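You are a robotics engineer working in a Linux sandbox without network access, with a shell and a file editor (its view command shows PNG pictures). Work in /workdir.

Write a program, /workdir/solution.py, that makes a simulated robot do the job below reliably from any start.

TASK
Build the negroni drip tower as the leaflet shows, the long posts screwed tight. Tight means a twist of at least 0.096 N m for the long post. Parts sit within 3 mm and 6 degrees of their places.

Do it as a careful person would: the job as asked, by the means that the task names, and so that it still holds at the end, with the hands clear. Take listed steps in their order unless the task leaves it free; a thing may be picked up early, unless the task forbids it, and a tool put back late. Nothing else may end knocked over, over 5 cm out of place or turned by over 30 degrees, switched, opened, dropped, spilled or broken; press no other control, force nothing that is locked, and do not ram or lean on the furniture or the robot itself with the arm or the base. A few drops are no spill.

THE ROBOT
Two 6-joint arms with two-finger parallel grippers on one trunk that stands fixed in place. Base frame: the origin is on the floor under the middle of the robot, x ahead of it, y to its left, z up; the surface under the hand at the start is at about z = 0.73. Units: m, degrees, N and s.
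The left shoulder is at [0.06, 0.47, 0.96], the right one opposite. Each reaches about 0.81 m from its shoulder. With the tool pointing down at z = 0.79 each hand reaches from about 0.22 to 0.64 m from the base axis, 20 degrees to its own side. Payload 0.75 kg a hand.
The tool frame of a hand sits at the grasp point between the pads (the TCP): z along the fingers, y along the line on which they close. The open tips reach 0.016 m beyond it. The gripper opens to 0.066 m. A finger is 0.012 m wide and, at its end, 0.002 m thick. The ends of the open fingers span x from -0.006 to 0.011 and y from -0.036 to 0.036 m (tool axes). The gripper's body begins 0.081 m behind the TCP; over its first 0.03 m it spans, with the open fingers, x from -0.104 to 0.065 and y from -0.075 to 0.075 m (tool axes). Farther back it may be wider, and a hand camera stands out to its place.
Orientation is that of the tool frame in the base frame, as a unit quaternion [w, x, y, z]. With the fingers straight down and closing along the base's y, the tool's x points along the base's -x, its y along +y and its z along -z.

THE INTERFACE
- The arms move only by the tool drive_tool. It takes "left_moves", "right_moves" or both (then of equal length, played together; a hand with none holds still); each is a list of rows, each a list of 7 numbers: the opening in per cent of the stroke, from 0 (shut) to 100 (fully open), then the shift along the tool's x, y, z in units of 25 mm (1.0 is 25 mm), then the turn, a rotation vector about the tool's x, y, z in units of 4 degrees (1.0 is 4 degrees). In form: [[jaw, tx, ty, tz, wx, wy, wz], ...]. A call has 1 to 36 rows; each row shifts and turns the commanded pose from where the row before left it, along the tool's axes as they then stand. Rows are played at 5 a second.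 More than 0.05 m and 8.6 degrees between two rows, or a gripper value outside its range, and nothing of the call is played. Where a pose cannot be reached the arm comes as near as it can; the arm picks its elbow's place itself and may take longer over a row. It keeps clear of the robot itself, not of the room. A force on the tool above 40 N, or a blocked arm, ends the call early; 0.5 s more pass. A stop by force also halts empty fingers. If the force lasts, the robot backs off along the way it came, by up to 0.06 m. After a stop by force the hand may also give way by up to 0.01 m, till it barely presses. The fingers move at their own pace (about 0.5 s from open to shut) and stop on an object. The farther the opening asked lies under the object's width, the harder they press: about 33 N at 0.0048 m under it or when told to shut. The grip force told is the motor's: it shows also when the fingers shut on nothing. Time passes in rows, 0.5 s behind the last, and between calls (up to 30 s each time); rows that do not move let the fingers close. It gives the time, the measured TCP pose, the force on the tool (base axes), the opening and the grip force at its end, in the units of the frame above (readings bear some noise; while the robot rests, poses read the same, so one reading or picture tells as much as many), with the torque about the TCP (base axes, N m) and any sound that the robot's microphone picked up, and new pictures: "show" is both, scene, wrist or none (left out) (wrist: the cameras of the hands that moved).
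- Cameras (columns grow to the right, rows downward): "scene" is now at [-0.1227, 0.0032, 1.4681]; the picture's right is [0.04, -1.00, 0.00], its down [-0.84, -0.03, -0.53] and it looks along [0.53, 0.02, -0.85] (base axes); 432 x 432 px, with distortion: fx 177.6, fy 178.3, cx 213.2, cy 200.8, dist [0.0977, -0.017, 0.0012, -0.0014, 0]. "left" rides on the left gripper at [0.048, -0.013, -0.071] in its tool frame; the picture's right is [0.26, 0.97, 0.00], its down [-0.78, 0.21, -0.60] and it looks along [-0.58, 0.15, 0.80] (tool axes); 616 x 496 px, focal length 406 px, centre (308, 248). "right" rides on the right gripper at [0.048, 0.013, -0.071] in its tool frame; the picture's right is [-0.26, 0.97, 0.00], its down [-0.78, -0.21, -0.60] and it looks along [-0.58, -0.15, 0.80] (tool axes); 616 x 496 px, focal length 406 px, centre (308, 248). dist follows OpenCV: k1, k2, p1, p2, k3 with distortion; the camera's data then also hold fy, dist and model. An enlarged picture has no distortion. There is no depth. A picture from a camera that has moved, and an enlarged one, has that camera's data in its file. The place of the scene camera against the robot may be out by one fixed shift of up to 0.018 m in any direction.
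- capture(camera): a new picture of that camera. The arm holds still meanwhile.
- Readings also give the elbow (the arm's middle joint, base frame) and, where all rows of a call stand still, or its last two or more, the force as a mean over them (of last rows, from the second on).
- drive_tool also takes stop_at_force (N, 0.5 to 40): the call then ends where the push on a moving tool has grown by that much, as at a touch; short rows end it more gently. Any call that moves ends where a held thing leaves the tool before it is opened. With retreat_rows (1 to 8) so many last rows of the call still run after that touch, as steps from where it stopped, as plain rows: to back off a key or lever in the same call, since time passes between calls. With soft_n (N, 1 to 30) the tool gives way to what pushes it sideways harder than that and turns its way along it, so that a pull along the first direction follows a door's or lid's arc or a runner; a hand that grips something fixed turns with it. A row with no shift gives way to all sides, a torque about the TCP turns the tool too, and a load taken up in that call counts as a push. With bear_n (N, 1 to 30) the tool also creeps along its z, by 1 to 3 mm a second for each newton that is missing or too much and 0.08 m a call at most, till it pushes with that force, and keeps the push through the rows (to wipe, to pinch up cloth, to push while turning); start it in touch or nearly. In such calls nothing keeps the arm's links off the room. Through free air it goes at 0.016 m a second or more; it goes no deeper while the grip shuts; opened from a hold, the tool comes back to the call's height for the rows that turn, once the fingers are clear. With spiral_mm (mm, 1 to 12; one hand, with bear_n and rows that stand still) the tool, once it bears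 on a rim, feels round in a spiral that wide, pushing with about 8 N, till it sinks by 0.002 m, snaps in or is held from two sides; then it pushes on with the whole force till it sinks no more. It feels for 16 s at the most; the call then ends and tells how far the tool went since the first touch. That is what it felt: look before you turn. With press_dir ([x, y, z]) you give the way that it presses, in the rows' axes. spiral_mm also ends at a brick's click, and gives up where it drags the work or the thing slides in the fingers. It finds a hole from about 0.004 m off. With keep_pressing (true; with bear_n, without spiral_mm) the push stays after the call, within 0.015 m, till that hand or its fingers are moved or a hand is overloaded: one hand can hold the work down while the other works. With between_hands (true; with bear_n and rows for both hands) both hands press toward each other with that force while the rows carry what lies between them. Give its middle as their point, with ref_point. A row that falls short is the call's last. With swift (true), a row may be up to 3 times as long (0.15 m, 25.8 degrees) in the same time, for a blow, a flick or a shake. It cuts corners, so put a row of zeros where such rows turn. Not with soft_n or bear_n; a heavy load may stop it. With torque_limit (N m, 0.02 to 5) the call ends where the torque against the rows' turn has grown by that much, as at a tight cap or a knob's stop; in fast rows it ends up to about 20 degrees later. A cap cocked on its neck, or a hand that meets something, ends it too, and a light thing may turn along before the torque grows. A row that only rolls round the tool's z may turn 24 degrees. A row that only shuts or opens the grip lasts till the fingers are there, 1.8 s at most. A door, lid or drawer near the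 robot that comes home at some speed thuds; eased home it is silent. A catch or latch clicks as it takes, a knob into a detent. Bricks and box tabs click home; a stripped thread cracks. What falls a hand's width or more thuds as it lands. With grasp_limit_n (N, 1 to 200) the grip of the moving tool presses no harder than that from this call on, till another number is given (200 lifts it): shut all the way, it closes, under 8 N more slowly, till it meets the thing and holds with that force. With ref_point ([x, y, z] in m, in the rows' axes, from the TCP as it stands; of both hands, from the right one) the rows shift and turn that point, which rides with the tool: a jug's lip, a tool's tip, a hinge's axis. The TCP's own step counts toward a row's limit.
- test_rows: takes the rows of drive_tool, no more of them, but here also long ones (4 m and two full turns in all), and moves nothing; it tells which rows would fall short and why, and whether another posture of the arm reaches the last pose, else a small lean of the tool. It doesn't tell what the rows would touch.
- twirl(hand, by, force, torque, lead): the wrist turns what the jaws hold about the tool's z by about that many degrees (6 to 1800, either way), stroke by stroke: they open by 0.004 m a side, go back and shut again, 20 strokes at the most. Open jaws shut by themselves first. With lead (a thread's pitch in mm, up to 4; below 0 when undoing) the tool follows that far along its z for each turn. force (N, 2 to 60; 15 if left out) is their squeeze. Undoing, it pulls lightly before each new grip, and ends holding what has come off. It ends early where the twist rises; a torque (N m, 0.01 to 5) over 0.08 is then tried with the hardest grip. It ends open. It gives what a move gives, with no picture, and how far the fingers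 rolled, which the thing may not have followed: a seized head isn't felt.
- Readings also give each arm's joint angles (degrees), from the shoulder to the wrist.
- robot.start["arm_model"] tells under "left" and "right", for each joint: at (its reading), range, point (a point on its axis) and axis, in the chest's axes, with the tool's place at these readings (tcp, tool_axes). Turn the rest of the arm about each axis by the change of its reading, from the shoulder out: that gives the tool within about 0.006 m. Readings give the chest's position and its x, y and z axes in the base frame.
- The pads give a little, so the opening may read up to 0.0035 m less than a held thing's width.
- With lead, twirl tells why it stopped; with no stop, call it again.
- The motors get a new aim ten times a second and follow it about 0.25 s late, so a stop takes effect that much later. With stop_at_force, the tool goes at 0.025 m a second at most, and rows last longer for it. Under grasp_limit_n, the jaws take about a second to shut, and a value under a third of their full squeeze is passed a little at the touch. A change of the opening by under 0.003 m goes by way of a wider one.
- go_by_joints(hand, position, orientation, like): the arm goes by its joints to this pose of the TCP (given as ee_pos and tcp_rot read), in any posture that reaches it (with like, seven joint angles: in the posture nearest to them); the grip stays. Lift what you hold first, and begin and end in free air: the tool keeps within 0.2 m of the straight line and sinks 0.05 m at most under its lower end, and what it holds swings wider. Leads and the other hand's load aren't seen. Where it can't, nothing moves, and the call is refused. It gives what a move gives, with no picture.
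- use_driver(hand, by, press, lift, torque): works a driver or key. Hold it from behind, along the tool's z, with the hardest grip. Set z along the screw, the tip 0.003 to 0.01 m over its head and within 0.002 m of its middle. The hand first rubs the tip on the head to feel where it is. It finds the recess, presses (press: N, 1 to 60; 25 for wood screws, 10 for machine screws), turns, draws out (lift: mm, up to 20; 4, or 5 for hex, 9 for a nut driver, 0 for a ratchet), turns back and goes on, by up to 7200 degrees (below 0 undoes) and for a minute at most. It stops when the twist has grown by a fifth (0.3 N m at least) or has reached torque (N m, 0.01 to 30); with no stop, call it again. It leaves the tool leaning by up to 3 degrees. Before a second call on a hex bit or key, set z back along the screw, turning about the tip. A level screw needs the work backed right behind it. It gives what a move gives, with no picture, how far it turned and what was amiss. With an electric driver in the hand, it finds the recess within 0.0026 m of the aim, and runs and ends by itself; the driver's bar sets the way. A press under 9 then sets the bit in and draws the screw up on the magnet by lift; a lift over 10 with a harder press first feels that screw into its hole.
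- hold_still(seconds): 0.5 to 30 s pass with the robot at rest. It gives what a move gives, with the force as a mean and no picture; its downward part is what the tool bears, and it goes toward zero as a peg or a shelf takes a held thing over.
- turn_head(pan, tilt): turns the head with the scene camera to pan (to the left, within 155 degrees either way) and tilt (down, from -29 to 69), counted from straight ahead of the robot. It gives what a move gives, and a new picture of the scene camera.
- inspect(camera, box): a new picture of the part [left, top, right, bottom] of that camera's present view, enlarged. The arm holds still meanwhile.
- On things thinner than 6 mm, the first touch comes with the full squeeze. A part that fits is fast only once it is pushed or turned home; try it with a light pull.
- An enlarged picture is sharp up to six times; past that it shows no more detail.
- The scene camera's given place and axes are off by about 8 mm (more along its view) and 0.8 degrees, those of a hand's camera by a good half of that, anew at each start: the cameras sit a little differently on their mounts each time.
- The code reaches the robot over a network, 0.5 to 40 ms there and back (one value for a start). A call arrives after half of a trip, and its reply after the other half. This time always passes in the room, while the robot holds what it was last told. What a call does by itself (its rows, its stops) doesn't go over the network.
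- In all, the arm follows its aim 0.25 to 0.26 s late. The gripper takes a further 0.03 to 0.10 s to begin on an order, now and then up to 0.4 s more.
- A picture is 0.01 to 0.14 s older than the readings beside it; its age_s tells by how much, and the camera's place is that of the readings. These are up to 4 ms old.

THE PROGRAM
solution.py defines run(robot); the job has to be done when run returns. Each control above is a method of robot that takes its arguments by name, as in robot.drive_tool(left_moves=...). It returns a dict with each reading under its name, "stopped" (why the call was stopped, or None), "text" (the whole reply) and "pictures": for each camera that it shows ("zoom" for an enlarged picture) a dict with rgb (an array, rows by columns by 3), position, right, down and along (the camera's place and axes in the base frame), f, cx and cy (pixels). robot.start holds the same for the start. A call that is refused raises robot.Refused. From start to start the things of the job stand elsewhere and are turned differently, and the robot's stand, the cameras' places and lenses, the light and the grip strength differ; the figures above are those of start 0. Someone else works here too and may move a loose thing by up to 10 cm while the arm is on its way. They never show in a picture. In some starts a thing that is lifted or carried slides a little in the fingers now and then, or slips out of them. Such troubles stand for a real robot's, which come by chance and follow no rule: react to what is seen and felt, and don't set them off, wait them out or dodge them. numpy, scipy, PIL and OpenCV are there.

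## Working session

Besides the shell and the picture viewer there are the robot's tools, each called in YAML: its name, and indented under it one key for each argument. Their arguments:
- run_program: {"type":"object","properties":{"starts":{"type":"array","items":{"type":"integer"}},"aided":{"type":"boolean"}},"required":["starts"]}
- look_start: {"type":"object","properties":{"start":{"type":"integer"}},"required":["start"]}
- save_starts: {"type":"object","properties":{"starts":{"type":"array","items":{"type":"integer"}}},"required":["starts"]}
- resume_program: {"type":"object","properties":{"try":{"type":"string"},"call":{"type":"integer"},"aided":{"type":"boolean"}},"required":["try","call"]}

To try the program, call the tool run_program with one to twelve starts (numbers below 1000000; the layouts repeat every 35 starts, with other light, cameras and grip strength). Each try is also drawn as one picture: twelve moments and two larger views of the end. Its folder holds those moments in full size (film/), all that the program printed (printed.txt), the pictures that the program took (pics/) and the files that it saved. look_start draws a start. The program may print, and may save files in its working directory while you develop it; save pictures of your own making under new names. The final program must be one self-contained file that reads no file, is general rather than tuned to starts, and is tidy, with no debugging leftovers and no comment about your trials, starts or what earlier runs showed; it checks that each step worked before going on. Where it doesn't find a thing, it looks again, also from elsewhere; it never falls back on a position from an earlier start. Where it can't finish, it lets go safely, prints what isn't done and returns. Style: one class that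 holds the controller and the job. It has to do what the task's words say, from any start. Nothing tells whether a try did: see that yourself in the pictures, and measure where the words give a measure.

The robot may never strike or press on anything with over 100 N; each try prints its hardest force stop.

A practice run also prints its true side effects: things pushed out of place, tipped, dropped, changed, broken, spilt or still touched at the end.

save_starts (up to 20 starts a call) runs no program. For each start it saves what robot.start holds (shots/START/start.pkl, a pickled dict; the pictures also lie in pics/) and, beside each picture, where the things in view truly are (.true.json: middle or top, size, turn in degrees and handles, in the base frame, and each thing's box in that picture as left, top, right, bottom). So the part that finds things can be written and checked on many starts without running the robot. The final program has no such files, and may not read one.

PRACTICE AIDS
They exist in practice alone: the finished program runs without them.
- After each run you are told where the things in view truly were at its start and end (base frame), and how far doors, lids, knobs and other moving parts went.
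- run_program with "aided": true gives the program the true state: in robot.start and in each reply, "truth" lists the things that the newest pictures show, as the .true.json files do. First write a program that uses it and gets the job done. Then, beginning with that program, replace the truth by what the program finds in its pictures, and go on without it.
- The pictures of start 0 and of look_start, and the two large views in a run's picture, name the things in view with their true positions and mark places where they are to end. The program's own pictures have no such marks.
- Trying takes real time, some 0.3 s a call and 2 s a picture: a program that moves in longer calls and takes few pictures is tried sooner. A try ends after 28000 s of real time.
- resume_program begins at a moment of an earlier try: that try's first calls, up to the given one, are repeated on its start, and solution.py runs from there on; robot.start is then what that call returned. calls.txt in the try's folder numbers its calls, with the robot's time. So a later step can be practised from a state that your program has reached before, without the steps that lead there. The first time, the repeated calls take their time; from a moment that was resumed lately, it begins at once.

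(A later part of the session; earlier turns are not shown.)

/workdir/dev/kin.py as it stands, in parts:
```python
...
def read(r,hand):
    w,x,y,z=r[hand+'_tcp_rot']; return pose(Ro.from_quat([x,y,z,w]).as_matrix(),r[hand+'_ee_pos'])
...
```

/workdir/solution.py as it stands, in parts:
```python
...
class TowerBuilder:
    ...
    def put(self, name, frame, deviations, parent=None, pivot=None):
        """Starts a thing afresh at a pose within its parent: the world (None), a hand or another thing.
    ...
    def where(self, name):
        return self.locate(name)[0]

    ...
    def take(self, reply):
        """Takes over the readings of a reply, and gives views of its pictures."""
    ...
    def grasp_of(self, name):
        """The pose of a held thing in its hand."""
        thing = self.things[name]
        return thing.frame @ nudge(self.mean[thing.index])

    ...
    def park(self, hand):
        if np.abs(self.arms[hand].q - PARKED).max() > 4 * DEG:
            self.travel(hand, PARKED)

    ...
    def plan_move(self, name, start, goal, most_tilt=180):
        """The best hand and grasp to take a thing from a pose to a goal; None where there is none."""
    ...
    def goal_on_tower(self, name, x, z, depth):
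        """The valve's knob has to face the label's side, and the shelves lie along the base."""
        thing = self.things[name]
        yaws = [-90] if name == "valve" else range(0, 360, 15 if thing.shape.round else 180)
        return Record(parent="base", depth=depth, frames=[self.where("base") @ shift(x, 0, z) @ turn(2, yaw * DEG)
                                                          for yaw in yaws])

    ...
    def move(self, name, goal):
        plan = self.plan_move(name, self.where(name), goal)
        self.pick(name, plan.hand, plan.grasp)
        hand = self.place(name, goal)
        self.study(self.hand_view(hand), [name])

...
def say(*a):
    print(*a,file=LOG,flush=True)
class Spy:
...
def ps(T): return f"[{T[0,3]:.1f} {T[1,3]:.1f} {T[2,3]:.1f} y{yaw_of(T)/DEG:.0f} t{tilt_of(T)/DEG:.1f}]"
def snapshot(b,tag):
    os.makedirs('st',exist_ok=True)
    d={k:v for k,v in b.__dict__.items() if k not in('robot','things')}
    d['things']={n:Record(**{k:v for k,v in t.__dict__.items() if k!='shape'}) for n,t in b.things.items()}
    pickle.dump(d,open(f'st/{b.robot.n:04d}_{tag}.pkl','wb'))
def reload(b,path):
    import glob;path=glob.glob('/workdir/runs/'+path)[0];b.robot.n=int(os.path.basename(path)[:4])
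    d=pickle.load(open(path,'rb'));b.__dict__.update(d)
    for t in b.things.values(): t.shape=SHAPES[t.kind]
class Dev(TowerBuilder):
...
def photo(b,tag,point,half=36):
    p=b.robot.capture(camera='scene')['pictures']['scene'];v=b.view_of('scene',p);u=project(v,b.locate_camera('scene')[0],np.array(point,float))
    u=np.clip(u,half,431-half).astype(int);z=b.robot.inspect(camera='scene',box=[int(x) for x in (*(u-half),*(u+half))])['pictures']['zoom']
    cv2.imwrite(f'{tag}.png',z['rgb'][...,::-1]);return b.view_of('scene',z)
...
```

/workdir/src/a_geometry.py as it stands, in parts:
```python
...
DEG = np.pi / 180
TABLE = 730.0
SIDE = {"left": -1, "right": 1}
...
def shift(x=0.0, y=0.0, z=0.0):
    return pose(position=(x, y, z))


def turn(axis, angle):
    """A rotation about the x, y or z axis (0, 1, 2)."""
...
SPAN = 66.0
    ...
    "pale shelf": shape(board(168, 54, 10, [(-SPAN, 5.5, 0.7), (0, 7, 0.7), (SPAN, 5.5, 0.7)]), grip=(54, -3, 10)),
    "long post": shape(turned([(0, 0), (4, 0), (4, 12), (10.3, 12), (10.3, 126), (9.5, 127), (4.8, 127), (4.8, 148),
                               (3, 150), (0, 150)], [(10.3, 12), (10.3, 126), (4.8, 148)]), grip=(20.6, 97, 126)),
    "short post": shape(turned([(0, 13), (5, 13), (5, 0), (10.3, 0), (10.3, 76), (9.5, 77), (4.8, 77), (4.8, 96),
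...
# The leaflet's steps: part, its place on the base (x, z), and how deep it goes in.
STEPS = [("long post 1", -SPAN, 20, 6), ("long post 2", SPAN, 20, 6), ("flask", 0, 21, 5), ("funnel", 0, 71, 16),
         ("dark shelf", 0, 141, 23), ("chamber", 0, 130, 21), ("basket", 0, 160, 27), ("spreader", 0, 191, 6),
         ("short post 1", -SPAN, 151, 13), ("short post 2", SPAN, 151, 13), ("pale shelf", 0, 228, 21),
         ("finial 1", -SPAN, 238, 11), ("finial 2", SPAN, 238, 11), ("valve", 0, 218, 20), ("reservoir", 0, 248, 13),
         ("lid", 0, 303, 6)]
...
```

```bash
cd /workdir && cat src/f_job.py && cat dev/hooks.py dev/mk.sh dev/x1.py dev/x2.py dev/x5.py dev/fake.py dev/ov.py dev/lib.py
```

```text
    # ------------------------------------------------------------ the job

    def goal_on_tower(self, name, x, z, depth):
        """The valve's knob has to face the label's side, and the shelves lie along the base."""
        thing = self.things[name]
        yaws = [-90] if name == "valve" else range(0, 360, 15 if thing.shape.round else 180)
        return Record(parent="base", depth=depth, frames=[self.where("base") @ shift(x, 0, z) @ turn(2, yaw * DEG)
                                                          for yaw in yaws])

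    def place(self, name, goal):
        """Sets a held thing into its goal and lets go of it."""
        hand = self.things[name].parent
        seat = self.hover(name, goal)
        for attempt in range(9):
            aside = 1.2 * (attempt > 1) * np.array([np.cos(2.4 * attempt), np.sin(2.4 * attempt)])
            if self.lower(name, goal, seat, aside) < (1.8 if goal.parent else 6):
                self.release(hand, goal.parent, seat)
                return hand
            self.slide(hand, shift(z=goal.depth + 16 - self.height_over(name, goal, seat)) @ self.where(hand), free=False)
        raise Failure(f"the {name} does not go into its place")

    def move(self, name, goal):
        plan = self.plan_move(name, self.where(name), goal)
        self.pick(name, plan.hand, plan.grasp)
        hand = self.place(name, goal)
        self.study(self.hand_view(hand), [name])

    def roll(self, hand, angle, sink=0.0):
        """Turns the wrist, clockwise seen from above. Gives the twist that it then bears."""
        arm = self.arms[hand]
        count = int(abs(angle) / (23 * DEG)) + 1
        self.drive(hand, [shift(z=-sink * k / count) @ arm.command @ turn(2, angle * k / count)
                          for k in range(1, count + 1)])
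        return -arm.torque @ arm.read[:3, 2]

    def screw_in(self, name, x):
        """Turns a long post home in strokes, till the pads slip on it with more than the twist asked for."""
        def start_of_stroke(hand, back=0.0):
            q = self.joints_at(hand, shift(*apply(self.where("base"), (x, 0, SCREWED_HOME + 115 + back))) @ turn(1, np.pi))
            return np.append(q[:5], -SIDE[hand] * 150 * DEG)

        hand = max(SIDE, key=lambda hand: start_of_stroke(hand, BACK)[2])
        arm, squeeze = self.arms[hand], 20.0
        self.park(OTHER[hand])
        arm.jaw = 38
        self.travel(hand, start_of_stroke(hand, BACK))
        for stroke in range(14):
            self.doubt(name, [0.4 * DEG, 0.4 * DEG, 0, 0.2, 0.2, 1.5], pivot=(x, 0, 20))
            self.doubt("base", [0, 0, 1 * DEG, 1, 1, 0])
            self.check_tower(self.hand_view(hand))
            left_over = self.grasp_of(name)[2, 3] - SCREWED_HOME
            tool = self.locate_tool(hand, start_of_stroke(hand))[0]
            if stroke == 0:
                self.slide(hand, tool, pace=8)
            self.settle(hand, tool, tolerance=0.9, tries=2)
            arm.jaw = 0
            self.drive(hand, [arm.command] * 3, grasp_limit_n=squeeze)
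            self.roll(hand, 280 * DEG, sink=2)
            twist = np.mean([self.roll(hand, 4 * DEG) for _ in range(5)]) if left_over < 2.5 else 0.0
            say('twist',stroke,left_over,twist,arm.squeeze)
            arm.jaw = 38
            self.drive(hand, [arm.command] * 2, grasp_limit_n=200)
            if twist > 0.14:
                self.put(name, shift(x, 0, SCREWED_HOME), [0.1 * DEG, 0.1 * DEG, 0, 0.15, 0.15, 0.15], "base")
                self.slide(hand, self.where(hand) @ shift(z=-BACK), free=False)
                return
            if twist > 0.09:
                squeeze += 6
            self.roll(hand, -SIDE[hand] * arm.q[5] - 150 * DEG, sink=-2)
        raise Failure(f"the {name} does not get tight")


# ======== dev hooks
import pickle,time,traceback,os
np.set_printoptions(precision=2,suppress=True,linewidth=220)
KIND={'tower base':'base','copper funnel':'funnel','infusion chamber':'chamber','peel basket':'basket','drip spreader':'spreader','drip valve':'valve','reservoir lid':'lid'}
LOG=open('log.txt','w')
def say(*a):
    print(*a,file=LOG,flush=True)
class Spy:
    def __init__(s,r): s.r=r;s.start=r.start;s.Refused=r.Refused;s.n=0;s.last=r.start;s.truth={}
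    def __getattr__(s,k):
        f=getattr(s.r,k)
        def g(**kw):
            s.n+=1;rep=f(**kw);s.last=rep
            if rep.get('stopped') or k in('twirl',) or 'sound' in rep or 'heard' in rep['text'] or 'spiral_mm' in kw: say('  call',s.n,k,'|',' | '.join(l for l in rep['text'].split('\n') if not l.startswith(('left_','right_','chest','head','time_s')))[:600])
            for t in rep.get('truth') or (): s.truth[t['name'],round(t['centre'][1]*10)]=t
            return rep
        return g
def draw(b,view,names,gamma=.7,zoom=1):
    im=cv2.resize((255*(view.rgb/255.)**gamma).astype(np.uint8),None,fx=zoom,fy=zoom,interpolation=cv2.INTER_CUBIC)
    for n in names:
        o=b.outline(view,n)
        if len(o.points)==0: continue
        for u,bd in zip(b.trace(view,o).pixels,o.bands): cv2.circle(im,tuple(((u+.5)*zoom*16-8).astype(int)),11,(255,0,255) if bd else (0,255,255),-1,cv2.LINE_AA,4)
    return im
def calstr(b):
    return '\n'.join(f"{h} off {b.mean[a.offsets]/DEG} stand {b.mean[a.stand]} mount {b.mean[a.mount[:3]]/DEG} {b.mean[a.mount[3:]]}" for h,a in b.arms.items())+f"\nscene {b.mean[b.scene.mount[:3]]/DEG} {b.mean[b.scene.mount[3:]]}"
def ps(T): return f"[{T[0,3]:.1f} {T[1,3]:.1f} {T[2,3]:.1f} y{yaw_of(T)/DEG:.0f} t{tilt_of(T)/DEG:.1f}]"
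def snapshot(b,tag):
    os.makedirs('st',exist_ok=True)
    d={k:v for k,v in b.__dict__.items() if k not in('robot','things')}
    d['things']={n:Record(**{k:v for k,v in t.__dict__.items() if k!='shape'}) for n,t in b.things.items()}
    pickle.dump(d,open(f'st/{b.robot.n:04d}_{tag}.pkl','wb'))
def reload(b,path):
    import glob;path=glob.glob('/workdir/runs/'+path)[0];b.robot.n=int(os.path.basename(path)[:4])
    d=pickle.load(open(path,'rb'));b.__dict__.update(d)
    for t in b.things.values(): t.shape=SHAPES[t.kind]
class Dev(TowerBuilder):
    depth=0
    def observe(s,view,names,*a,**k):
        old={n:s.where(n) for n in names};pre=(s.mean.copy(),s.covariance.copy())
        r=super().observe(view,names,*a,**k);seen=[n for n in r if r[n] is not None]
        if seen:
            os.makedirs('ov',exist_ok=True);view.k=getattr(view,'k',0)+1;view.seen=getattr(view,'seen',[])+seen
            cv2.imwrite(f'ov/{s.robot.n:04d}.jpg',draw(s,view,view.seen)[...,::-1])
            say('  see',s.robot.n,view.camera,' '.join(f"{n.replace(' ','')[:10]}:{r[n]:.2f}/{norm(s.where(n)[:3,3]-old[n][:3,3]):.1f}" for n in seen))
        return r
    def follow(s,hand,path,free=True):
        super().follow(hand,path,free);a=s.arms[hand];T=links(hand,path[-1])[-1]
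        say('  go',s.robot.n,hand[0],len(path),'q',np.round(path[-1]/DEG).astype(int),'err',a.read[:3,3]-T[:3,3],'%.2f'%(norm(rotation_between(a.read,T))/DEG),'F',a.force,'gap %.1f'%a.gap)
def traced(name,snap=False):
    f=getattr(TowerBuilder,name)
    def g(s,*a,**k):
        if snap: snapshot(s,name)
        t=time.process_time();say(f'{name}{[x for x in a if isinstance(x,(str,int,float))]} call {s.robot.n} t={s.robot.last.get("time_s")}')
        try: r=f(s,*a,**k)
        except Failure as e: say(f' !{name}',type(e).__name__,e);raise
        if name=='plan_move': say(' plan',r and (round(r.cost,1),r.hand,round(180-tilt_of(r.grasp)/DEG)),'%.1fs'%(time.process_time()-t))
        elif isinstance(r,(float,bool,np.floating,np.bool_)): say(f' ={name}',r)
        return r
    setattr(Dev,name,g)
for _n in 'move pick hover calibrate drag install screw_in survey'.split():
    if hasattr(TowerBuilder,_n): traced(_n,True)
for _n in 'check_grip plan_move lower release find_again relocate'.split():
    if hasattr(TowerBuilder,_n): traced(_n)

def photo(b,tag,point,half=36):
    p=b.robot.capture(camera='scene')['pictures']['scene'];v=b.view_of('scene',p);u=project(v,b.locate_camera('scene')[0],np.array(point,float))
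    u=np.clip(u,half,431-half).astype(int);z=b.robot.inspect(camera='scene',box=[int(x) for x in (*(u-half),*(u+half))])['pictures']['zoom']
    cv2.imwrite(f'{tag}.png',z['rgb'][...,::-1]);return b.view_of('scene',z)
#!/bin/bash
# usage: mk.sh main.py  -> solution.py with dev hooks
cd /workdir; cat src/[a-y]_*.py dev/hooks.py dev/$1 > solution.py; python3 -m py_compile solution.py
def start0(b):
    T={'base':(473,101,730,-85),'short post 1':(631,309,752,0),'short post 2':(666,260,752,0),'finial 1':(610,-11,730,0),'finial 2':(343,152,730,0),'dark shelf':(347,346,744,-74),'pale shelf':(443,374,744,-74),'flask':(365,-161,730,0),'funnel':(337,87,730,0),'chamber':(458,-154,730,0),'basket':(343,-80,730,0),'spreader':(593,90,730,0),'valve':(316.6,-373.5,730,-4),'reservoir':(610,100,745,0),'lid':(469,-413,730,0),'long post 1':(562,406,740,0),'long post 2':(597,358,740,0),'rack':(614,333,730,-54.4),'long block':(540,-190,730,-90),'small block':(429.5,-280.5,730,-89),'shelf rest':(395,360,730,-74),'leaflet':(695,-196,730,-88.6)}
    for n,(x,y,z,a) in T.items(): b.put(n,shift(x,y,z)@turn(2,a*DEG),[0,0,1*DEG,1.5,1.5,0.2])
def spot(x,y): return Record(parent=None,depth=0,frames=[shift(x,y,TABLE)@turn(2,a*15*DEG) for a in range(24)])
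def move(b,name,goal):
    p=b.plan_move(name,b.where(name),goal);b.pick(name,p.hand,p.grasp);seat=b.hover(name,goal);h=b.lower(name,goal,seat)
    say('  at',ps(b.where(name)),'goal',ps(b.where(goal.parent)@seat))
    b.release(p.hand,goal.parent,seat);b.study(b.hand_view(p.hand),[name]);say('  rests',ps(b.where(name)));return p.hand
def run(robot):
    b=Dev(Spy(robot));start0(b)
    try:
        for h in('right','left'): b.park(h)
        for h in('right','left'): b.calibrate(h);b.park(h)
        say(calstr(b))
        move(b,'funnel',spot(300,-290));move(b,'finial 2',spot(380,-330));move(b,'basket',spot(320,-230))
    except Exception: say(traceback.format_exc());print(traceback.format_exc()[-600:])
    snapshot(b,'end')
def run(robot):
    b=Dev(Spy(robot));reload(b,'008*/st/*end.pkl');hand='left';arm=b.arms[hand]
    try:
        b.park('right')
        B=b.where('base');bear=np.arctan2(B[1,3]-470,B[0,3]-60)
        G=turn(2,bear-yaw_of(B)-.1)@shift(z=24)@turn(1,np.pi-25*DEG)@shift(-PAD_X,0,-PAD_TIP)
        arm.jaw=40;b.travel(hand,b.joints_at(hand,shift(z=40)@B@G));b.study(b.hand_view(hand),['base']);B=b.where('base')
        b.slide(hand,shift(z=8)@B@G,pace=6);b.settle(hand,shift(z=7)@B@G);b.slide(hand,shift(z=-5)@B@G,pace=3,free=False)
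        say('tips',ps(b.where(hand)@shift(PAD_X,0,PAD_TIP)),'corner',apply(b.where(hand),(8.5,0,16)))
        b.set_jaw(hand,66);say('gap',arm.gap,arm.squeeze);b.study(b.hand_view(hand),['base'])
        B2=shift(350,30,TABLE)@turn(2,-90*DEG)
        b.follow(hand,b.line(hand,shift(z=-3)@B@G,shift(z=-3)@B2@G,8),free=False);say('gap',arm.gap,arm.squeeze,ps(b.where(hand)@inverse(G)))
        B3=B2@turn(2,-25*DEG);b.follow(hand,b.line(hand,shift(z=-3)@B2@G,shift(z=-3)@B3@G,8),free=False);say('gap',arm.gap,arm.squeeze,ps(b.where(hand)@inverse(G)))
        F=b.where(hand)@inverse(G);b.put('base',shift(F[0,3],F[1,3],TABLE)@turn(2,yaw_of(F)),[0,0,6*DEG,4,4,0])
        b.set_jaw(hand,40);b.slide(hand,shift(z=60)@b.where(hand),free=False);b.study(b.hand_view(hand),['base']);say('base',ps(b.where('base')))
        snapshot(b,'dragged')
        goal=Record(parent='base',depth=12,frames=[b.where('base')@shift(-SPAN,0,14)@turn(2,a*15*DEG) for a in range(24)])
        name='long post 1';p=b.plan_move(name,b.where(name),goal);b.pick(name,p.hand,p.grasp);seat=b.hover(name,goal);snapshot(b,'over');h=b.lower(name,goal,seat)
        say('  at',ps(b.where(name)),'goal',ps(b.where(goal.parent)@seat));snapshot(b,'in')
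        photo(b,'in',b.where(name)[:3,3]+(0,0,50))
        b.release(hand,'base');b.doubt(name,[3*DEG,3*DEG,0,1,1,3],pivot=(-SPAN,0,20));b.study(b.hand_view(hand),[name]);say('  rests',ps(b.where(name)))
        photo(b,'free',b.where(name)[:3,3]+(0,0,50))
    except Exception: say(traceback.format_exc());print(traceback.format_exc()[-600:])
    snapshot(b,'end')
def spot(x,y): return Record(parent=None,depth=0,frames=[shift(x,y,TABLE)@turn(2,a*15*DEG) for a in range(24)])
def run(robot):
    b=Dev(Spy(robot));reload(b,'012*/st/*end*');b.take(robot.start);arm=b.arms['left']
    try:
        b.drive('left',[arm.command],grasp_limit_n=200)
        b.put('long post 1',shift(-SPAN,0,14),[.1*DEG,.1*DEG,0,.15,.15,.15],'base');b.slide('left',b.where('left')@shift(z=-BACK),free=False)
        for name,x,z,d in STEPS[1:]:
            if name=='spreader': b.move('reservoir',spot(470,-70))
            b.move(name,b.goal_on_tower(name,x,z,d));say('RESTS',name,ps(b.grasp_of(name)))
            if 'long' in name: b.screw_in(name,x)
        for h in SIDE: b.park(h)
    except Exception: say(traceback.format_exc());print(traceback.format_exc()[-600:])
    snapshot(b,'end');photo(b,'end',b.where('base')[:3,3]+(0,0,150),45)
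# kinematic stand-in for dry runs: python3 fake.py START
import sys,pickle,os,numpy as np
os.makedirs('/tmp/dry',exist_ok=True);os.chdir('/tmp/dry')
exec(open('/workdir/solution.py').read())
class R:
    class Refused(Exception): pass
    def __init__(s,k):
        s.start=pickle.load(open(f'/workdir/shots/{k}/start.pkl','rb'));s.T={};s.g={h:66 for h in SIDE};s.width=20
        for h in SIDE: s.T[h]=pose(Rotation.from_quat(np.roll(s.start[h+'_tcp_rot'],-1)).as_matrix(),1000*np.array(s.start[h+'_ee_pos']))
    def rep(s,pic=None):
        r=dict(stopped=None,text='',time_s=0)
        for h in SIDE:
            q=joints_for(h,s.T[h]);T=links(h,q+joint_lag(q).mean(0))[-1]
            r.update({h+'_ee_pos':T[:3,3]/1e3,h+'_tcp_rot':np.roll(Rotation.from_matrix(T[:3,:3]).as_quat(),1),h+'_finger_gap':s.g[h]/1e3,h+'_finger_force':0,h+'_force':[0,0,0],h+'_torque':[0,0,.2]})
            if pic==h: C=T@CAMERA_ON_HAND[h];r['pictures']={h:dict(rgb=np.zeros((496,616,3),np.uint8),right=C[:3,0],down=C[:3,1],along=C[:3,2],position=C[:3,3]/1e3,f=405.5,cx=308,cy=248)}
        return r
    def go_by_joints(s,hand,position,orientation,like): s.T[hand]=pose(Rotation.from_quat(np.roll(orientation,-1)).as_matrix(),1000*np.array(position));return s.rep()
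    def drive_tool(s,show=None,**k):
        for h in SIDE:
            if h+'_moves' in k:
                for r in k[h+'_moves']:
                    r=np.array(r);assert norm(r[1:4])<2 and norm(r[4:])<2.15;s.T[h]=s.T[h]@nudge(np.r_[r[4:]*4*DEG,r[1:4]*25])
                    if r[0]>0: s.g[h]=r[0]*.66;s.width=min(s.g[h]-15,54) if r[0]<100 else 54
                    else: s.g[h]=s.width
                return s.rep(h if show else None)
Dev.observe=lambda s,v,names,*a,**k:dict.fromkeys(names,.9)
run(R(int(sys.argv[1])))
import sys,glob
sys.path.insert(0,'/workdir/dev')
from plot import *
d=glob.glob(f'/workdir/runs/{sys.argv[1]}*')[0];ims=[]
for k in sys.argv[2:]:
    im=cv2.imread(f'{d}/ov/{int(k):04d}.jpg')[...,::-1].copy();cv2.putText(im,k,(5,18),0,.6,(255,255,0),2);ims.append(im)
grid(ims,3)
import glob,pickle,sys,time,json
for _f in sorted(glob.glob('/workdir/src/[a-z]_*.py')): pass
exec(compile(''.join(open(f).read() for f in sorted(glob.glob('/workdir/src/[a-y]_*.py'))),'/tmp/all.py','exec'))
open('/tmp/all.py','w').write(''.join(open(f).read() for f in sorted(glob.glob('/workdir/src/[a-y]_*.py'))))
from plot import grid,plot
np.set_printoptions(precision=2,suppress=True,linewidth=220)
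KIND={'tower base':'base','copper funnel':'funnel','infusion chamber':'chamber','peel basket':'basket','drip spreader':'spreader','drip valve':'valve','reservoir lid':'lid'}
def truthposes(truth):
    out={};n={}
    for t in truth:
        k=KIND.get(t['name'],t['name'])
        if k not in SHAPES: continue
        name=k
        if k in('long post','short post','finial'): n[k]=n.get(k,0)+1;name=f'{k} {n[k]}'
        T=shift(t['centre'][0]*1e3,t['centre'][1]*1e3,t['foot_top_z'][0]*1e3)@turn(2,t['yaw']*DEG)
        if k=='valve': T=T@turn(2,-np.pi/2)@shift(-5.5)
        out[name]=T
    return out
def draw(b,view,names,gamma=.7,zoom=1):
    im=cv2.resize((255*(view.rgb/255.)**gamma).astype(np.uint8),None,fx=zoom,fy=zoom,interpolation=cv2.INTER_CUBIC)
    for n in names:
        o=b.outline(view,n)
        if len(o.points)==0: continue
        for u,bd in zip(b.trace(view,o).pixels,o.bands): cv2.circle(im,tuple(((u+.5)*zoom*16-8).astype(int)),13,(255,0,255) if bd else (0,255,255),-1,cv2.LINE_AA,4)
    return im
def calstr(b):
    return '\n'.join(f"{h} off {b.mean[a.offsets]/DEG} stand {b.mean[a.stand]} mount {b.mean[a.mount[:3]]/DEG} {b.mean[a.mount[3:]]}" for h,a in b.arms.items())+f"\nscene {b.mean[b.scene.mount[:3]]/DEG} {b.mean[b.scene.mount[3:]]}"
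```

View /workdir/runs/013_start0/end.png

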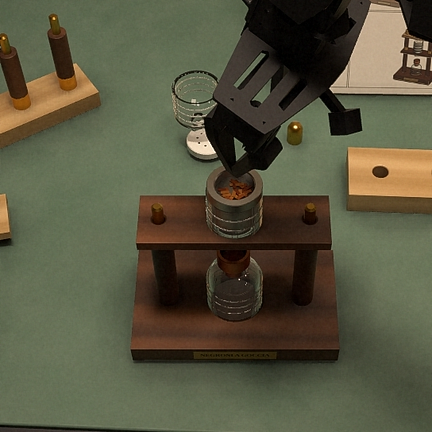

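```bash
cd /workdir && ls runs runs/013_start0 shots/0 shots/0/pics start0/pics && python3 -c "
import json
d=json.load(open('shots/0/pics/000_scene.true.json'))
for t in (d if isinstance(d,list) else d['things']): print(t)
" | cut -c1-330; tail -5 runs/013_start0/calls.txt | cut -c1-200
```

```text
runs:
002_start1
003_start0
004_start0
005_start0
005_start5
006_start0
007_start0
008_start0
009_start0
010_start0
011_start0
012_start0
013_start0

runs/013_start0:
calls.txt
end.png
film
film.png
log.txt
ov
pics
printed.txt
solution.py
st

shots/0:
pics
start.pkl

shots/0/pics:
000_left.json
000_left.png
000_left.true.json
000_right.json
000_right.png
000_right.true.json
000_scene.json
000_scene.png
000_scene.true.json

start0/pics:
000_left.json
000_left.png
000_right.json
000_right.png
000_scene.json
000_scene.png
{'name': 'tower base', 'centre': [0.473, 0.101, 0.743], 'size': [0.2, 0.12, 0.026], 'yaw': -85.0, 'tilt': 0, 'foot_top_z': [0.73, 0.756], 'box': [181, 167, 222, 189]}
{'name': 'short post', 'centre': [0.631, 0.309, 0.801], 'size': [0.021, 0.021, 0.098], 'yaw': -54.0, 'tilt': 0, 'foot_top_z': [0.752, 0.85], 'box': [161, 138, 169, 155]}
{'name': 'short post', 'centre': [0.666, 0.26, 0.801], 'size': [0.021, 0.021, 0.098], 'yaw': -54.0, 'tilt': 0, 'foot_top_z': [0.752, 0.85], 'box': [172, 135, 178, 151]}
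{'name': 'finial', 'centre': [0.61, -0.011, 0.743], 'size': [0.018, 0.018, 0.026], 'yaw': -127.0, 'tilt': 0, 'foot_top_z': [0.73, 0.756]}
{'name': 'dark shelf', 'centre': [0.347, 0.346, 0.749], 'size': [0.168, 0.054, 0.01], 'yaw': -74.0, 'tilt': 0, 'foot_top_z': [0.744, 0.754], 'box': [128, 187, 167, 205]}
{'name': 'pale shelf', 'centre': [0.443, 0.374, 0.749], 'size': [0.168, 0.054, 0.01], 'yaw': -74.0, 'tilt': 0, 'foot_top_z': [0.744, 0.754], 'box': [129, 172, 165, 188]}
{'name': 'flask', 'centre': [0.365, -0.161, 0.763], 'size': [0.054, 0.054, 0.066], 'yaw': -113.0, 'tilt': 0, 'foot_top_z': [0.73, 0.796], 'box': [248, 189, 261, 204]}
{'name': 'copper funnel', 'centre': [0.337, 0.087, 0.746], 'size': [0.031, 0.031, 0.032], 'yaw': 45.0, 'tilt': 0, 'foot_top_z': [0.73, 0.762], 'box': [199, 195, 205, 203]}
{'name': 'infusion chamber', 'centre': [0.458, -0.154, 0.758], 'size': [0.048, 0.048, 0.057], 'yaw': -106.0, 'tilt': 0, 'foot_top_z': [0.73, 0.787], 'box': [246, 173, 257, 186]}
{'name': 'peel basket', 'centre': [0.343, -0.08, 0.748], 'size': [0.047, 0.047, 0.037], 'yaw': 8.0, 'tilt': 0, 'foot_top_z': [0.73, 0.767], 'box': [233, 194, 243, 205]}
{'name': 'drip spreader', 'centre': [0.593, 0.09, 0.738], 'size': [0.047, 0.047, 0.015], 'yaw': -141.0, 'tilt': 0, 'foot_top_z': [0.73, 0.745], 'box': [201, 159, 209, 166]}
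{'name': 'drip valve', 'centre': [0.317, -0.379, 0.751], 'size': [0.029, 0.04, 0.043], 'yaw': 86.0, 'tilt': 0, 'foot_top_z': [0.73, 0.773], 'box': [301, 203, 310, 211]}
{'name': 'reservoir', 'centre': [0.61, 0.1, 0.775], 'size': [0.054, 0.054, 0.061], 'yaw': -167.0, 'tilt': 0, 'foot_top_z': [0.745, 0.806], 'box': [198, 147, 209, 160]}
{'name': 'reservoir lid', 'centre': [0.469, -0.413, 0.743], 'size': [0.055, 0.055, 0.026], 'yaw': 72.0, 'tilt': 0, 'foot_top_z': [0.73, 0.756], 'box': [297, 178, 310, 187]}
{'name': 'long post', 'centre': [0.562, 0.406, 0.815], 'size': [0.021, 0.021, 0.15], 'yaw': 126.0, 'tilt': 0, 'foot_top_z': [0.74, 0.89], 'box': [135, 140, 148, 163]}
{'name': 'long post', 'centre': [0.597, 0.358, 0.815], 'size': [0.021, 0.021, 0.15], 'yaw': 126.0, 'tilt': 0, 'foot_top_z': [0.74, 0.89], 'box': [148, 136, 158, 159]}
490 947.1 s drive_tool
491 949.4 s drive_tool
492 950.2 s drive_tool
493 950.7 s capture
494 950.7 s inspect
```

View /workdir/start0/pics/000_scene.png

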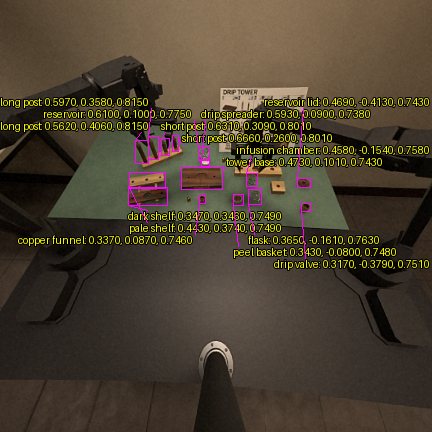

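```bash
cd /workdir && grep -v "^  go\|^check_grip\|check_grip False\|^release\|^lower\|^plan_move" runs/013_start0/log.txt | cut -c1-170 | sed -n 1,60p; ls runs/013_start0/pics | head -30
```

```text
move['long post 2'] call 282 t=551.8
 plan (np.float64(0.2), 'left', 10) 0.1s
pick['long post 2', 'left'] call 282 t=551.8
  see 286 left longpost2:0.90/0.3
  see 286 left shortpost1:0.95/0.0 rack:0.98/0.0
hover['long post 2'] call 293 t=574.3
  see 294 left longpost2:0.91/1.6
  see 294 left longpost2:0.88/1.8
  see 296 left longpost2:0.94/0.1
  see 296 left base:1.00/0.2
  see 298 left longpost2:0.94/0.0
  see 298 left base:0.97/0.2
 =lower 0.2217236680098722
  see 308 left longpost2:0.88/0.4
  see 308 left base:1.00/0.1 chamber:0.56/0.0 longblock:0.93/0.0 leaflet:0.65/0.1
RESTS long post 2 [65.6 -0.1 20.0 y45 t0.2]
screw_in['long post 2', 66.0] call 308 t=594.9
  see 313 right base:0.99/0.7 longpost1:1.00/0.6 longpost2:0.88/0.9
twist 0 6.069168446290625 0.0 19.7
  see 321 right base:0.89/0.3 longpost2:0.90/0.2
twist 1 6.137746528395446 0.0 18.6
  see 327 right base:0.96/0.3 longpost2:0.87/1.1
twist 2 5.101065984357717 0.0 17.2
  see 334 right base:0.89/0.9 longpost2:0.90/1.3
twist 3 4.374919605263937 0.0 19.7
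  see 339 right base:0.86/0.6 longpost2:0.89/1.5
twist 4 3.347696751949936 0.0 19.5
  see 346 right base:0.88/1.7 longpost2:0.87/2.1
twist 5 2.450676404631107 0.00895272114091292 17.0
  see 358 right base:0.87/1.9 longpost2:0.89/2.8
twist 6 1.0157749287119717 0.15485225970450484 18.7
move['flask'] call 369 t=707.0
 plan (np.float64(9.0), 'right', 40) 0.3s
pick['flask', 'right'] call 369 t=707.0
  see 371 right flask:0.45/0.7
  see 371 right finial2:0.69/0.2 funnel:1.00/0.2 chamber:0.66/0.1 basket:0.63/0.1 lid:0.72/0.1 longblock:0.77/0.0 smallblock:0.72/0.1 leaflet:0.79/0.2
hover['flask'] call 375 t=722.4
  see 376 right flask:0.54/0.3
  see 376 right flask:0.60/0.3
  see 379 right flask:0.51/0.0
  see 379 right flask:0.61/0.5
 =check_grip True
  see 379 right base:0.67/0.3 longpost2:1.00/0.1
  see 382 right flask:0.63/0.0
  see 382 right flask:0.55/0.6
  see 382 right base:0.82/0.2 longpost2:1.00/0.1
 =lower -0.633760111059587
  see 389 right flask:0.50/0.9
  see 389 right base:0.60/0.4 finial1:0.79/0.1 spreader:0.57/0.0 reservoir:0.52/0.1 longpost1:0.94/0.6 longpost2:0.92/0.3 longblock:0.77/0.0 leaflet:0.79/0.6
RESTS flask [-0.4 0.1 20.3 y135 t0.2]
move['funnel'] call 389 t=747.2
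 plan (np.float64(3.1), 'right', 10) 0.2s
pick['funnel', 'right'] call 389 t=747.2
  see 392 right funnel:0.88/0.4
  see 392 right valve:0.31/0.0
hover['funnel'] call 396 t=765.1
  see 397 right funnel:0.97/0.7
  see 400 right funnel:0.97/0.0
  see 400 right base:0.90/0.0 flask:0.52/0.1 longpost1:0.97/0.2 longpost2:1.00/0.2
  see 402 right funnel:0.94/0.0
322_left.json
322_left.png
329_left.json
329_left.png
337_left.json
337_left.png
340_left.json
340_left.png
342_left.json
342_left.png
352_left.json
352_left.png
358_right.json
358_right.png
366_right.json
366_right.png
372_right.json
372_right.png
380_right.json
380_right.png
385_right.json
385_right.png
392_right.json
392_right.png
405_right.json
405_right.png
418_right.json
418_right.png
424_right.json
424_right.png
```

```bash
cd /workdir && cat dev/plot.py && python3 dev/ov.py 013 298 308 358 389 400 402 && grep -n "see" runs/013_start0/log.txt | tail -32 | cut -c1-150
```

```text
import cv2,numpy as np
COL=[(200,0,0),(0,140,0),(0,0,220),(200,120,0),(160,0,160),(0,150,150)]
def plot(series,w=320,h=240,title=''):
    im=np.full((h,w,3),255,np.uint8);X=np.concatenate([s[0] for s in series]);Y=np.concatenate([s[1] for s in series])
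    x0,x1,y0,y1=X.min(),X.max()+1e-9,Y.min(),Y.max()+1e-9
    f=lambda x,y:(int(40+(x-x0)/(x1-x0)*(w-50)),int(h-18-(y-y0)/(y1-y0)*(h-36)))
    if y0<0<y1: cv2.line(im,f(x0,0),f(x1,0),(200,200,200))
    for k,(x,y) in enumerate(series):
        P=[f(a,b) for a,b in zip(x,y)]
        for a,b in zip(P,P[1:]): cv2.line(im,a,b,COL[k%6],1,cv2.LINE_AA)
        for a in P: cv2.circle(im,a,1,COL[k%6],-1)
    for t,p in(('%.2f'%y1,(0,22)),('%.2f'%y0,(0,h-18)),('%.2f'%x0,(40,h-3)),('%.2f'%x1,(w-45,h-3)),(title,(60,12))): cv2.putText(im,t,p,0,.4,(0,0,0),1,cv2.LINE_AA)
    return im
def grid(ims,n,path='/tmp/b.png'):
    h=max(i.shape[0] for i in ims);w=max(i.shape[1] for i in ims);W=np.zeros((h*((len(ims)+n-1)//n),w*n,3),np.uint8)
    for k,i in enumerate(ims): W[(k//n)*h:(k//n)*h+i.shape[0],(k%n)*w:(k%n)*w+i.shape[1]]=i
    cv2.imwrite(path,W[...,::-1])
168:  see 424 left darkshelf:0.92/0.3
173:  see 427 left darkshelf:0.92/0.1
174:  see 427 left darkshelf:0.92/0.2
176:  see 427 left base:1.00/0.4 longpost2:0.95/0.5
179:  see 429 left darkshelf:0.94/0.0
181:  see 429 left base:1.00/0.3 funnel:0.64/0.6 longpost2:0.97/0.2
192:  see 439 left darkshelf:0.83/1.5
193:  see 439 left base:0.97/0.1 finial1:0.41/0.0 finial2:0.41/0.0 funnel:0.90/0.2 chamber:0.63/0.0 basket:0.64/0.1 valve:0.32/0.0 lid:0.73/0.3 longpo
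201:  see 443 right chamber:0.49/0.4
202:  see 443 right base:0.95/0.1 shortpost1:0.91/0.0 shortpost2:0.84/0.0 finial1:0.64/0.0 paleshelf:0.88/0.0 spreader:0.83/0.0 reservoir:0.69/0.0 rac
210:  see 450 right chamber:0.68/1.5
211:  see 450 right chamber:0.66/1.8
216:  see 453 right chamber:0.63/0.1
217:  see 453 right chamber:0.62/1.7
219:  see 453 right darkshelf:0.45/0.7
222:  see 455 right chamber:0.63/0.0
223:  see 455 right chamber:0.64/0.4
225:  see 455 right darkshelf:0.60/0.7
236:  see 465 right chamber:0.40/0.0
237:  see 465 right shortpost1:0.96/0.0 shortpost2:0.95/0.0 finial1:0.26/0.0 darkshelf:0.51/0.2 paleshelf:0.86/0.0 funnel:0.46/0.2 spreader:0.91/0.0 l
244:  see 468 right basket:0.69/0.5
245:  see 468 right base:0.96/0.3 flask:0.69/0.4 funnel:0.79/0.3 longpost1:0.65/0.1 longpost2:0.85/0.6 shelfrest:0.91/0.0
254:  see 476 right basket:0.84/0.5
255:  see 476 right basket:0.82/0.3
260:  see 479 right basket:0.58/0.0
261:  see 479 right basket:0.84/0.9
263:  see 479 right darkshelf:0.45/0.2 chamber:0.59/0.4
267:  see 482 right basket:0.82/0.0
268:  see 482 right basket:0.83/0.1
270:  see 482 right darkshelf:0.50/0.3 chamber:0.58/0.2
281:  see 492 right basket:0.45/1.2
282:  see 492 right shortpost1:0.95/0.0 shortpost2:0.95/0.0 finial1:0.51/0.1 darkshelf:0.45/0.1 paleshelf:0.85/0.0 chamber:0.31/0.1 spreader:0.95/0.0 
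```

View /tmp/b.png

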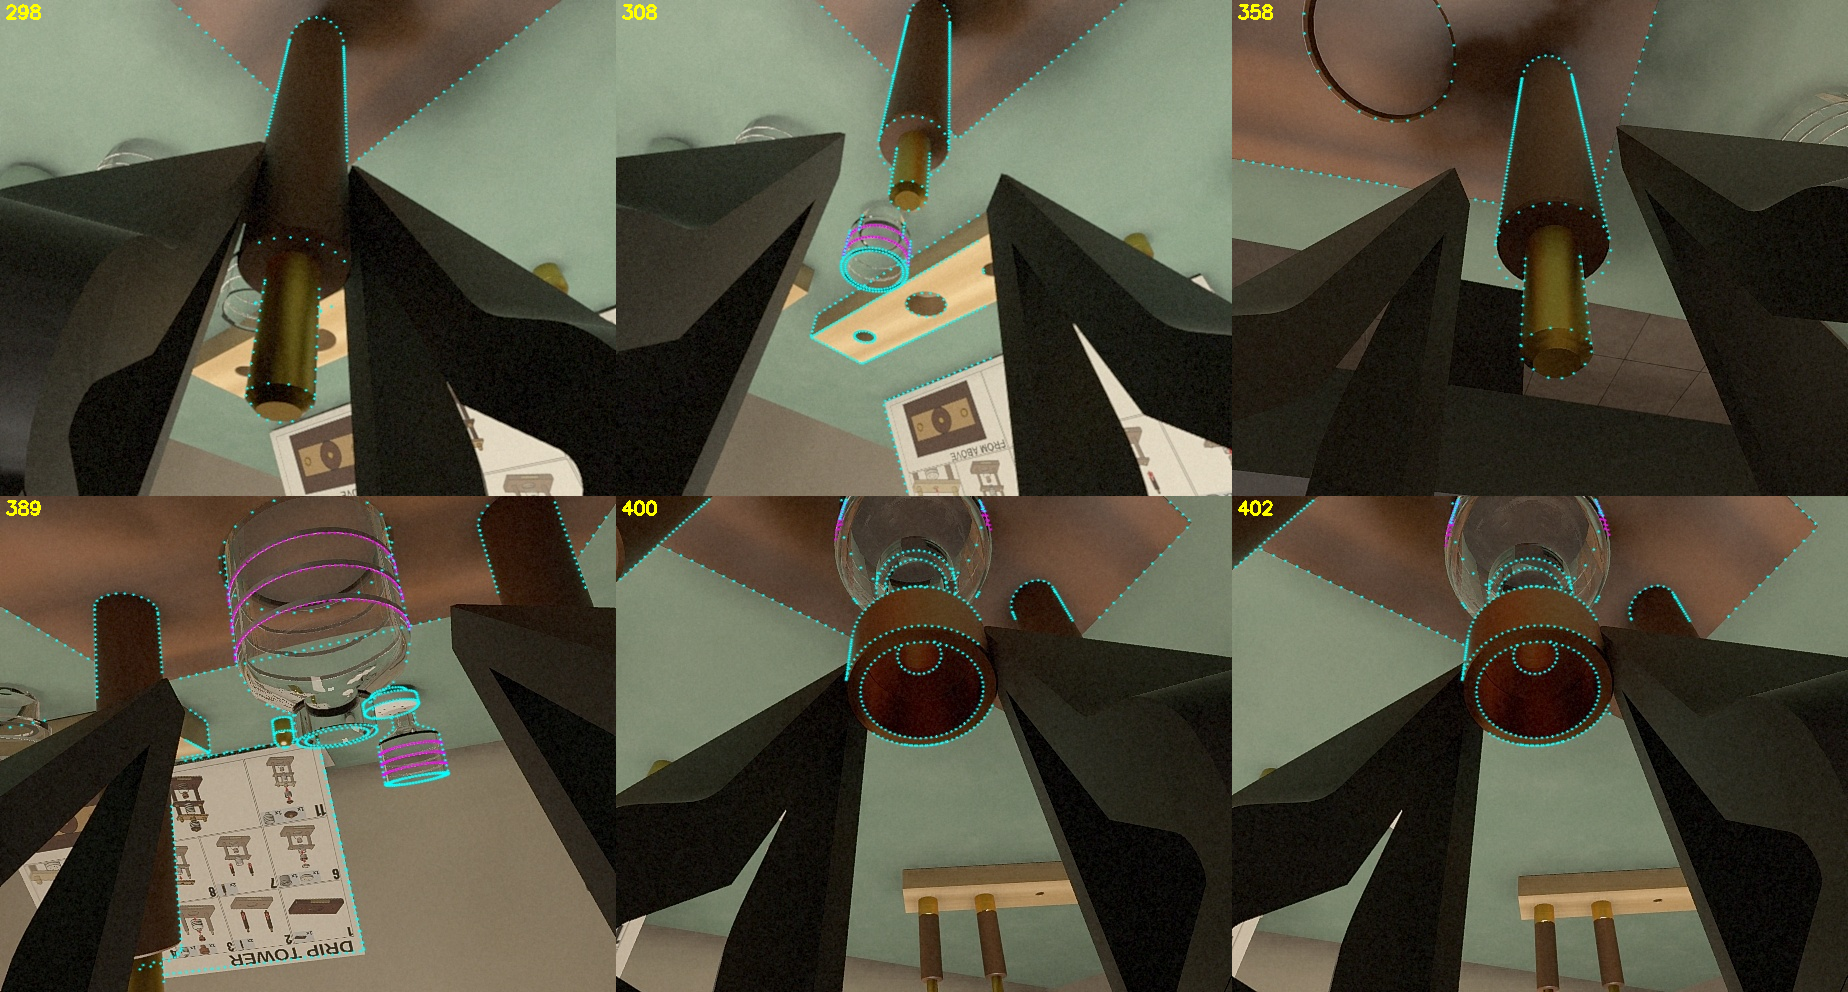

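```bash
cd /workdir && python3 - <<'E'
import re
p='src/a_geometry.py';s=open(p).read()
s=s.replace('''[(0, 0), (4, 0), (4, 12), (10.3, 12), (10.3, 126), (9.5, 127), (4.8, 127), (4.8, 148),
                               (3, 150), (0, 150)], [(10.3, 12), (10.3, 126), (4.8, 148)]), grip=(20.6, 97, 126)),''','''[(0, 0), (4, 0), (4, 12), (10.3, 12), (10.3, 124), (5, 124), (5, 147.5), (3, 150),
                               (0, 150)], [(10.3, 12), (10.3, 124), (3, 150)]), grip=(20.6, 97, 124)),''')
i=s.index('STEPS = [');j=s.index('SCREWED_HOME')
s=s[:i]+'''STEPS = [("long post 1", -SPAN, 20, 6), ("long post 2", SPAN, 20, 6), ("flask", 0, 20, 6), ("funnel", 0, 70, 16),
         ("dark shelf", 0, 138, 26), ("chamber", 0, 127, 21), ("basket", 0, 157, 27), ("spreader", 0, 188, 6),
         ("short post 1", -SPAN, 148, 16), ("short post 2", SPAN, 148, 16), ("pale shelf", 0, 224, 22),
         ("finial 1", -SPAN, 234, 12), ("finial 2", SPAN, 234, 12), ("valve", 0, 214, 20), ("reservoir", 0, 244, 13),
         ("lid", 0, 299, 6)]
'''+s[j:]
open(p,'w').write(s)
E
cat > dev/x6.py <<'E'
def spot(x,y): return Record(parent=None,depth=0,frames=[shift(x,y,TABLE)@turn(2,a*15*DEG) for a in range(24)])
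def run(robot):
    b=Dev(Spy(robot));reload(b,'013*/st/*end*');b.take(robot.start)
    try:
        for name,x,z,d in STEPS[2:7]:
            F=b.grasp_of(name);F[2,3]=z;b.put(name,F,[.3*DEG,.3*DEG,.5*DEG,.5,.5,.3],'base')
        for xy in (470,-70),(560,-60),(420,-170),(560,180):
            p=b.plan_move('reservoir',b.where('reservoir'),spot(*xy));say(xy,p and p.cost)
            if p: break
        b.move('reservoir',spot(*xy))
        for name,x,z,d in STEPS[7:]:
            b.move(name,b.goal_on_tower(name,x,z,d));say('RESTS',name,ps(b.grasp_of(name)))
        for h in SIDE: b.park(h)
    except Exception: say(traceback.format_exc());print(traceback.format_exc()[-600:])
    snapshot(b,'end');photo(b,'end',b.where('base')[:3,3]+(0,0,150),45)
E
dev/mk.sh x6.py; cat > /tmp/t.py <<'E'
import os;os.chdir('/tmp');exec(open('/workdir/solution.py').read())
class R: start=pickle.load(open('/workdir/shots/0/start.pkl','rb'));Refused=Exception
b=Dev(Spy(R));reload(b,'013*/st/*end*')
for n in b.things: print(n,ps(b.where(n)))
for xy in (470,-70),(560,-60),(420,-170),(560,180),(400,250):
    p=b.plan_move('reservoir',b.where('reservoir'),spot(*xy));print(xy,p and (p.cost,p.hand,ps(p.grasp)))
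E
python3 /tmp/t.py
```

```text
base [365.2 43.4 730.0 y-88 t0.0]
short post 1 [631.2 308.5 752.2 y-0 t0.0]
short post 2 [666.6 260.0 752.0 y-0 t0.0]
finial 1 [610.8 -10.9 729.8 y0 t0.0]
finial 2 [380.1 -328.8 729.8 y45 t0.2]
dark shelf [364.8 43.9 869.3 y-88 t0.8]
pale shelf [442.7 373.0 744.0 y-74 t0.0]
flask [365.4 43.9 750.2 y48 t0.4]
funnel [365.6 44.7 800.2 y-163 t0.2]
chamber [365.2 43.6 859.9 y-13 t0.4]
basket [364.6 42.6 889.6 y-73 t0.2]
spreader [592.7 89.1 730.1 y0 t0.0]
valve [316.6 -373.5 730.0 y-4 t0.0]
reservoir [610.1 99.7 744.9 y-0 t0.0]
lid [469.5 -414.8 730.0 y0 t0.0]
long post 1 [362.4 109.4 744.2 y-88 t0.0]
long post 2 [368.2 -22.6 744.1 y-88 t0.1]
rack [613.5 332.6 730.0 y-54 t0.0]
long block [540.2 -190.8 730.1 y-90 t0.0]
small block [429.9 -280.8 730.3 y-90 t0.0]
shelf rest [394.4 358.6 729.9 y-74 t0.0]
leaflet [693.0 -197.7 730.2 y-88 t0.0]
(470, -70) None
(560, -60) None
(420, -170) None
(560, 180) (np.float64(3.602602593429398), 'left', '[0.9 -0.5 52.1 y150 t150.0]')
(400, 250) (np.float64(4.453808518521062), 'left', '[0.9 -0.5 52.1 y150 t150.0]')
```

resume_program:
  try: "013_start0"
  call: 494

```text
start 0: the program ran to its end; ended at 1194 s after 147 calls; force stops 0; side effects: none; picture: runs/014_start0/film.png
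truly, at the start (base frame, m): tower base middle [0.473, 0.101, 0.743], turned -85.0 degrees; short post middle [0.631, 0.309, 0.801], turned -54.0 degrees; short post middle [0.666, 0.26, 0.801], turned -54.0 degrees; finial middle [0.61, -0.011, 0.743], turned -127.0 degrees; dark shelf middle [0.347, 0.346, 0.749], turned -74.0 degrees; pale shelf middle [0.443, 0.374, 0.749], turned -74.0 degrees; flask middle [0.365, -0.161, 0.763], turned -113.0 degrees; copper funnel middle [0.337, 0.087, 0.746], turned 45.0 degrees; infusion chamber middle [0.458, -0.154, 0.758], turned -106.0 degrees; peel basket middle [0.343, -0.08, 0.748], turned 8.0 degrees; drip spreader middle [0.593, 0.09, 0.738], turned -141.0 degrees; drip valve middle [0.317, -0.379, 0.751], turned 86.0 degrees; reservoir middle [0.61, 0.1, 0.775], turned -167.0 degrees; reservoir lid middle [0.469, -0.413, 0.743], turned 72.0 degrees; long post middle [0.562, 0.406, 0.815], turned 126.0 degrees; long post middle [0.597, 0.358, 0.815], turned 126.0 degrees
truly, at the end (base frame, m): tower base middle [0.366, 0.044, 0.743], turned -87.0 degrees; short post middle [0.363, 0.11, 0.927], turned -78.0 degrees; finial middle [0.381, -0.329, 0.743], turned 52.0 degrees; short post middle [0.369, -0.022, 0.927], turned -94.0 degrees; finial middle [0.61, -0.011, 0.743], turned -127.0 degrees; dark shelf middle [0.366, 0.044, 0.873], turned -87.0 degrees; pale shelf middle [0.366, 0.044, 0.959], turned -87.0 degrees; flask middle [0.367, 0.045, 0.783], turned -65.0 degrees; copper funnel middle [0.367, 0.046, 0.816], turned -117.0 degrees; infusion chamber middle [0.366, 0.044, 0.886], turned -122.0 degrees; peel basket middle [0.366, 0.043, 0.905], turned -58.0 degrees; drip spreader middle [0.366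, 0.043, 0.925], turned 161.0 degrees; drip valve middle [0.317, -0.379, 0.751], turned 86.0 degrees; reservoir middle [0.559, 0.179, 0.76], turned -136.0 degrees; reservoir lid middle [0.469, -0.413, 0.743], turned 72.0 degrees; long post middle [0.363, 0.11, 0.819], turned 89.0 degrees
Traceback (most recent call last):
  File "solution.py", line 1280, in run
    b.move(name,b.goal_on_tower(name,x,z,d));say('RESTS',name,ps(b.grasp_of(name)))
    ~~~~~~^^^^^^^^^^^^^^^^^^^^^^^^^^^^^^^^^^
  File "solution.py", line 1254, in g
    try: r=f(s,*a,**k)
           ~^^^^^^^^^^
  File "solution.py", line 1151, in move
    self.pick(name, plan.hand, plan.grasp)
                    ^^^^^^^^^
AttributeError: 'NoneType' object has no attribute 'hand'
```

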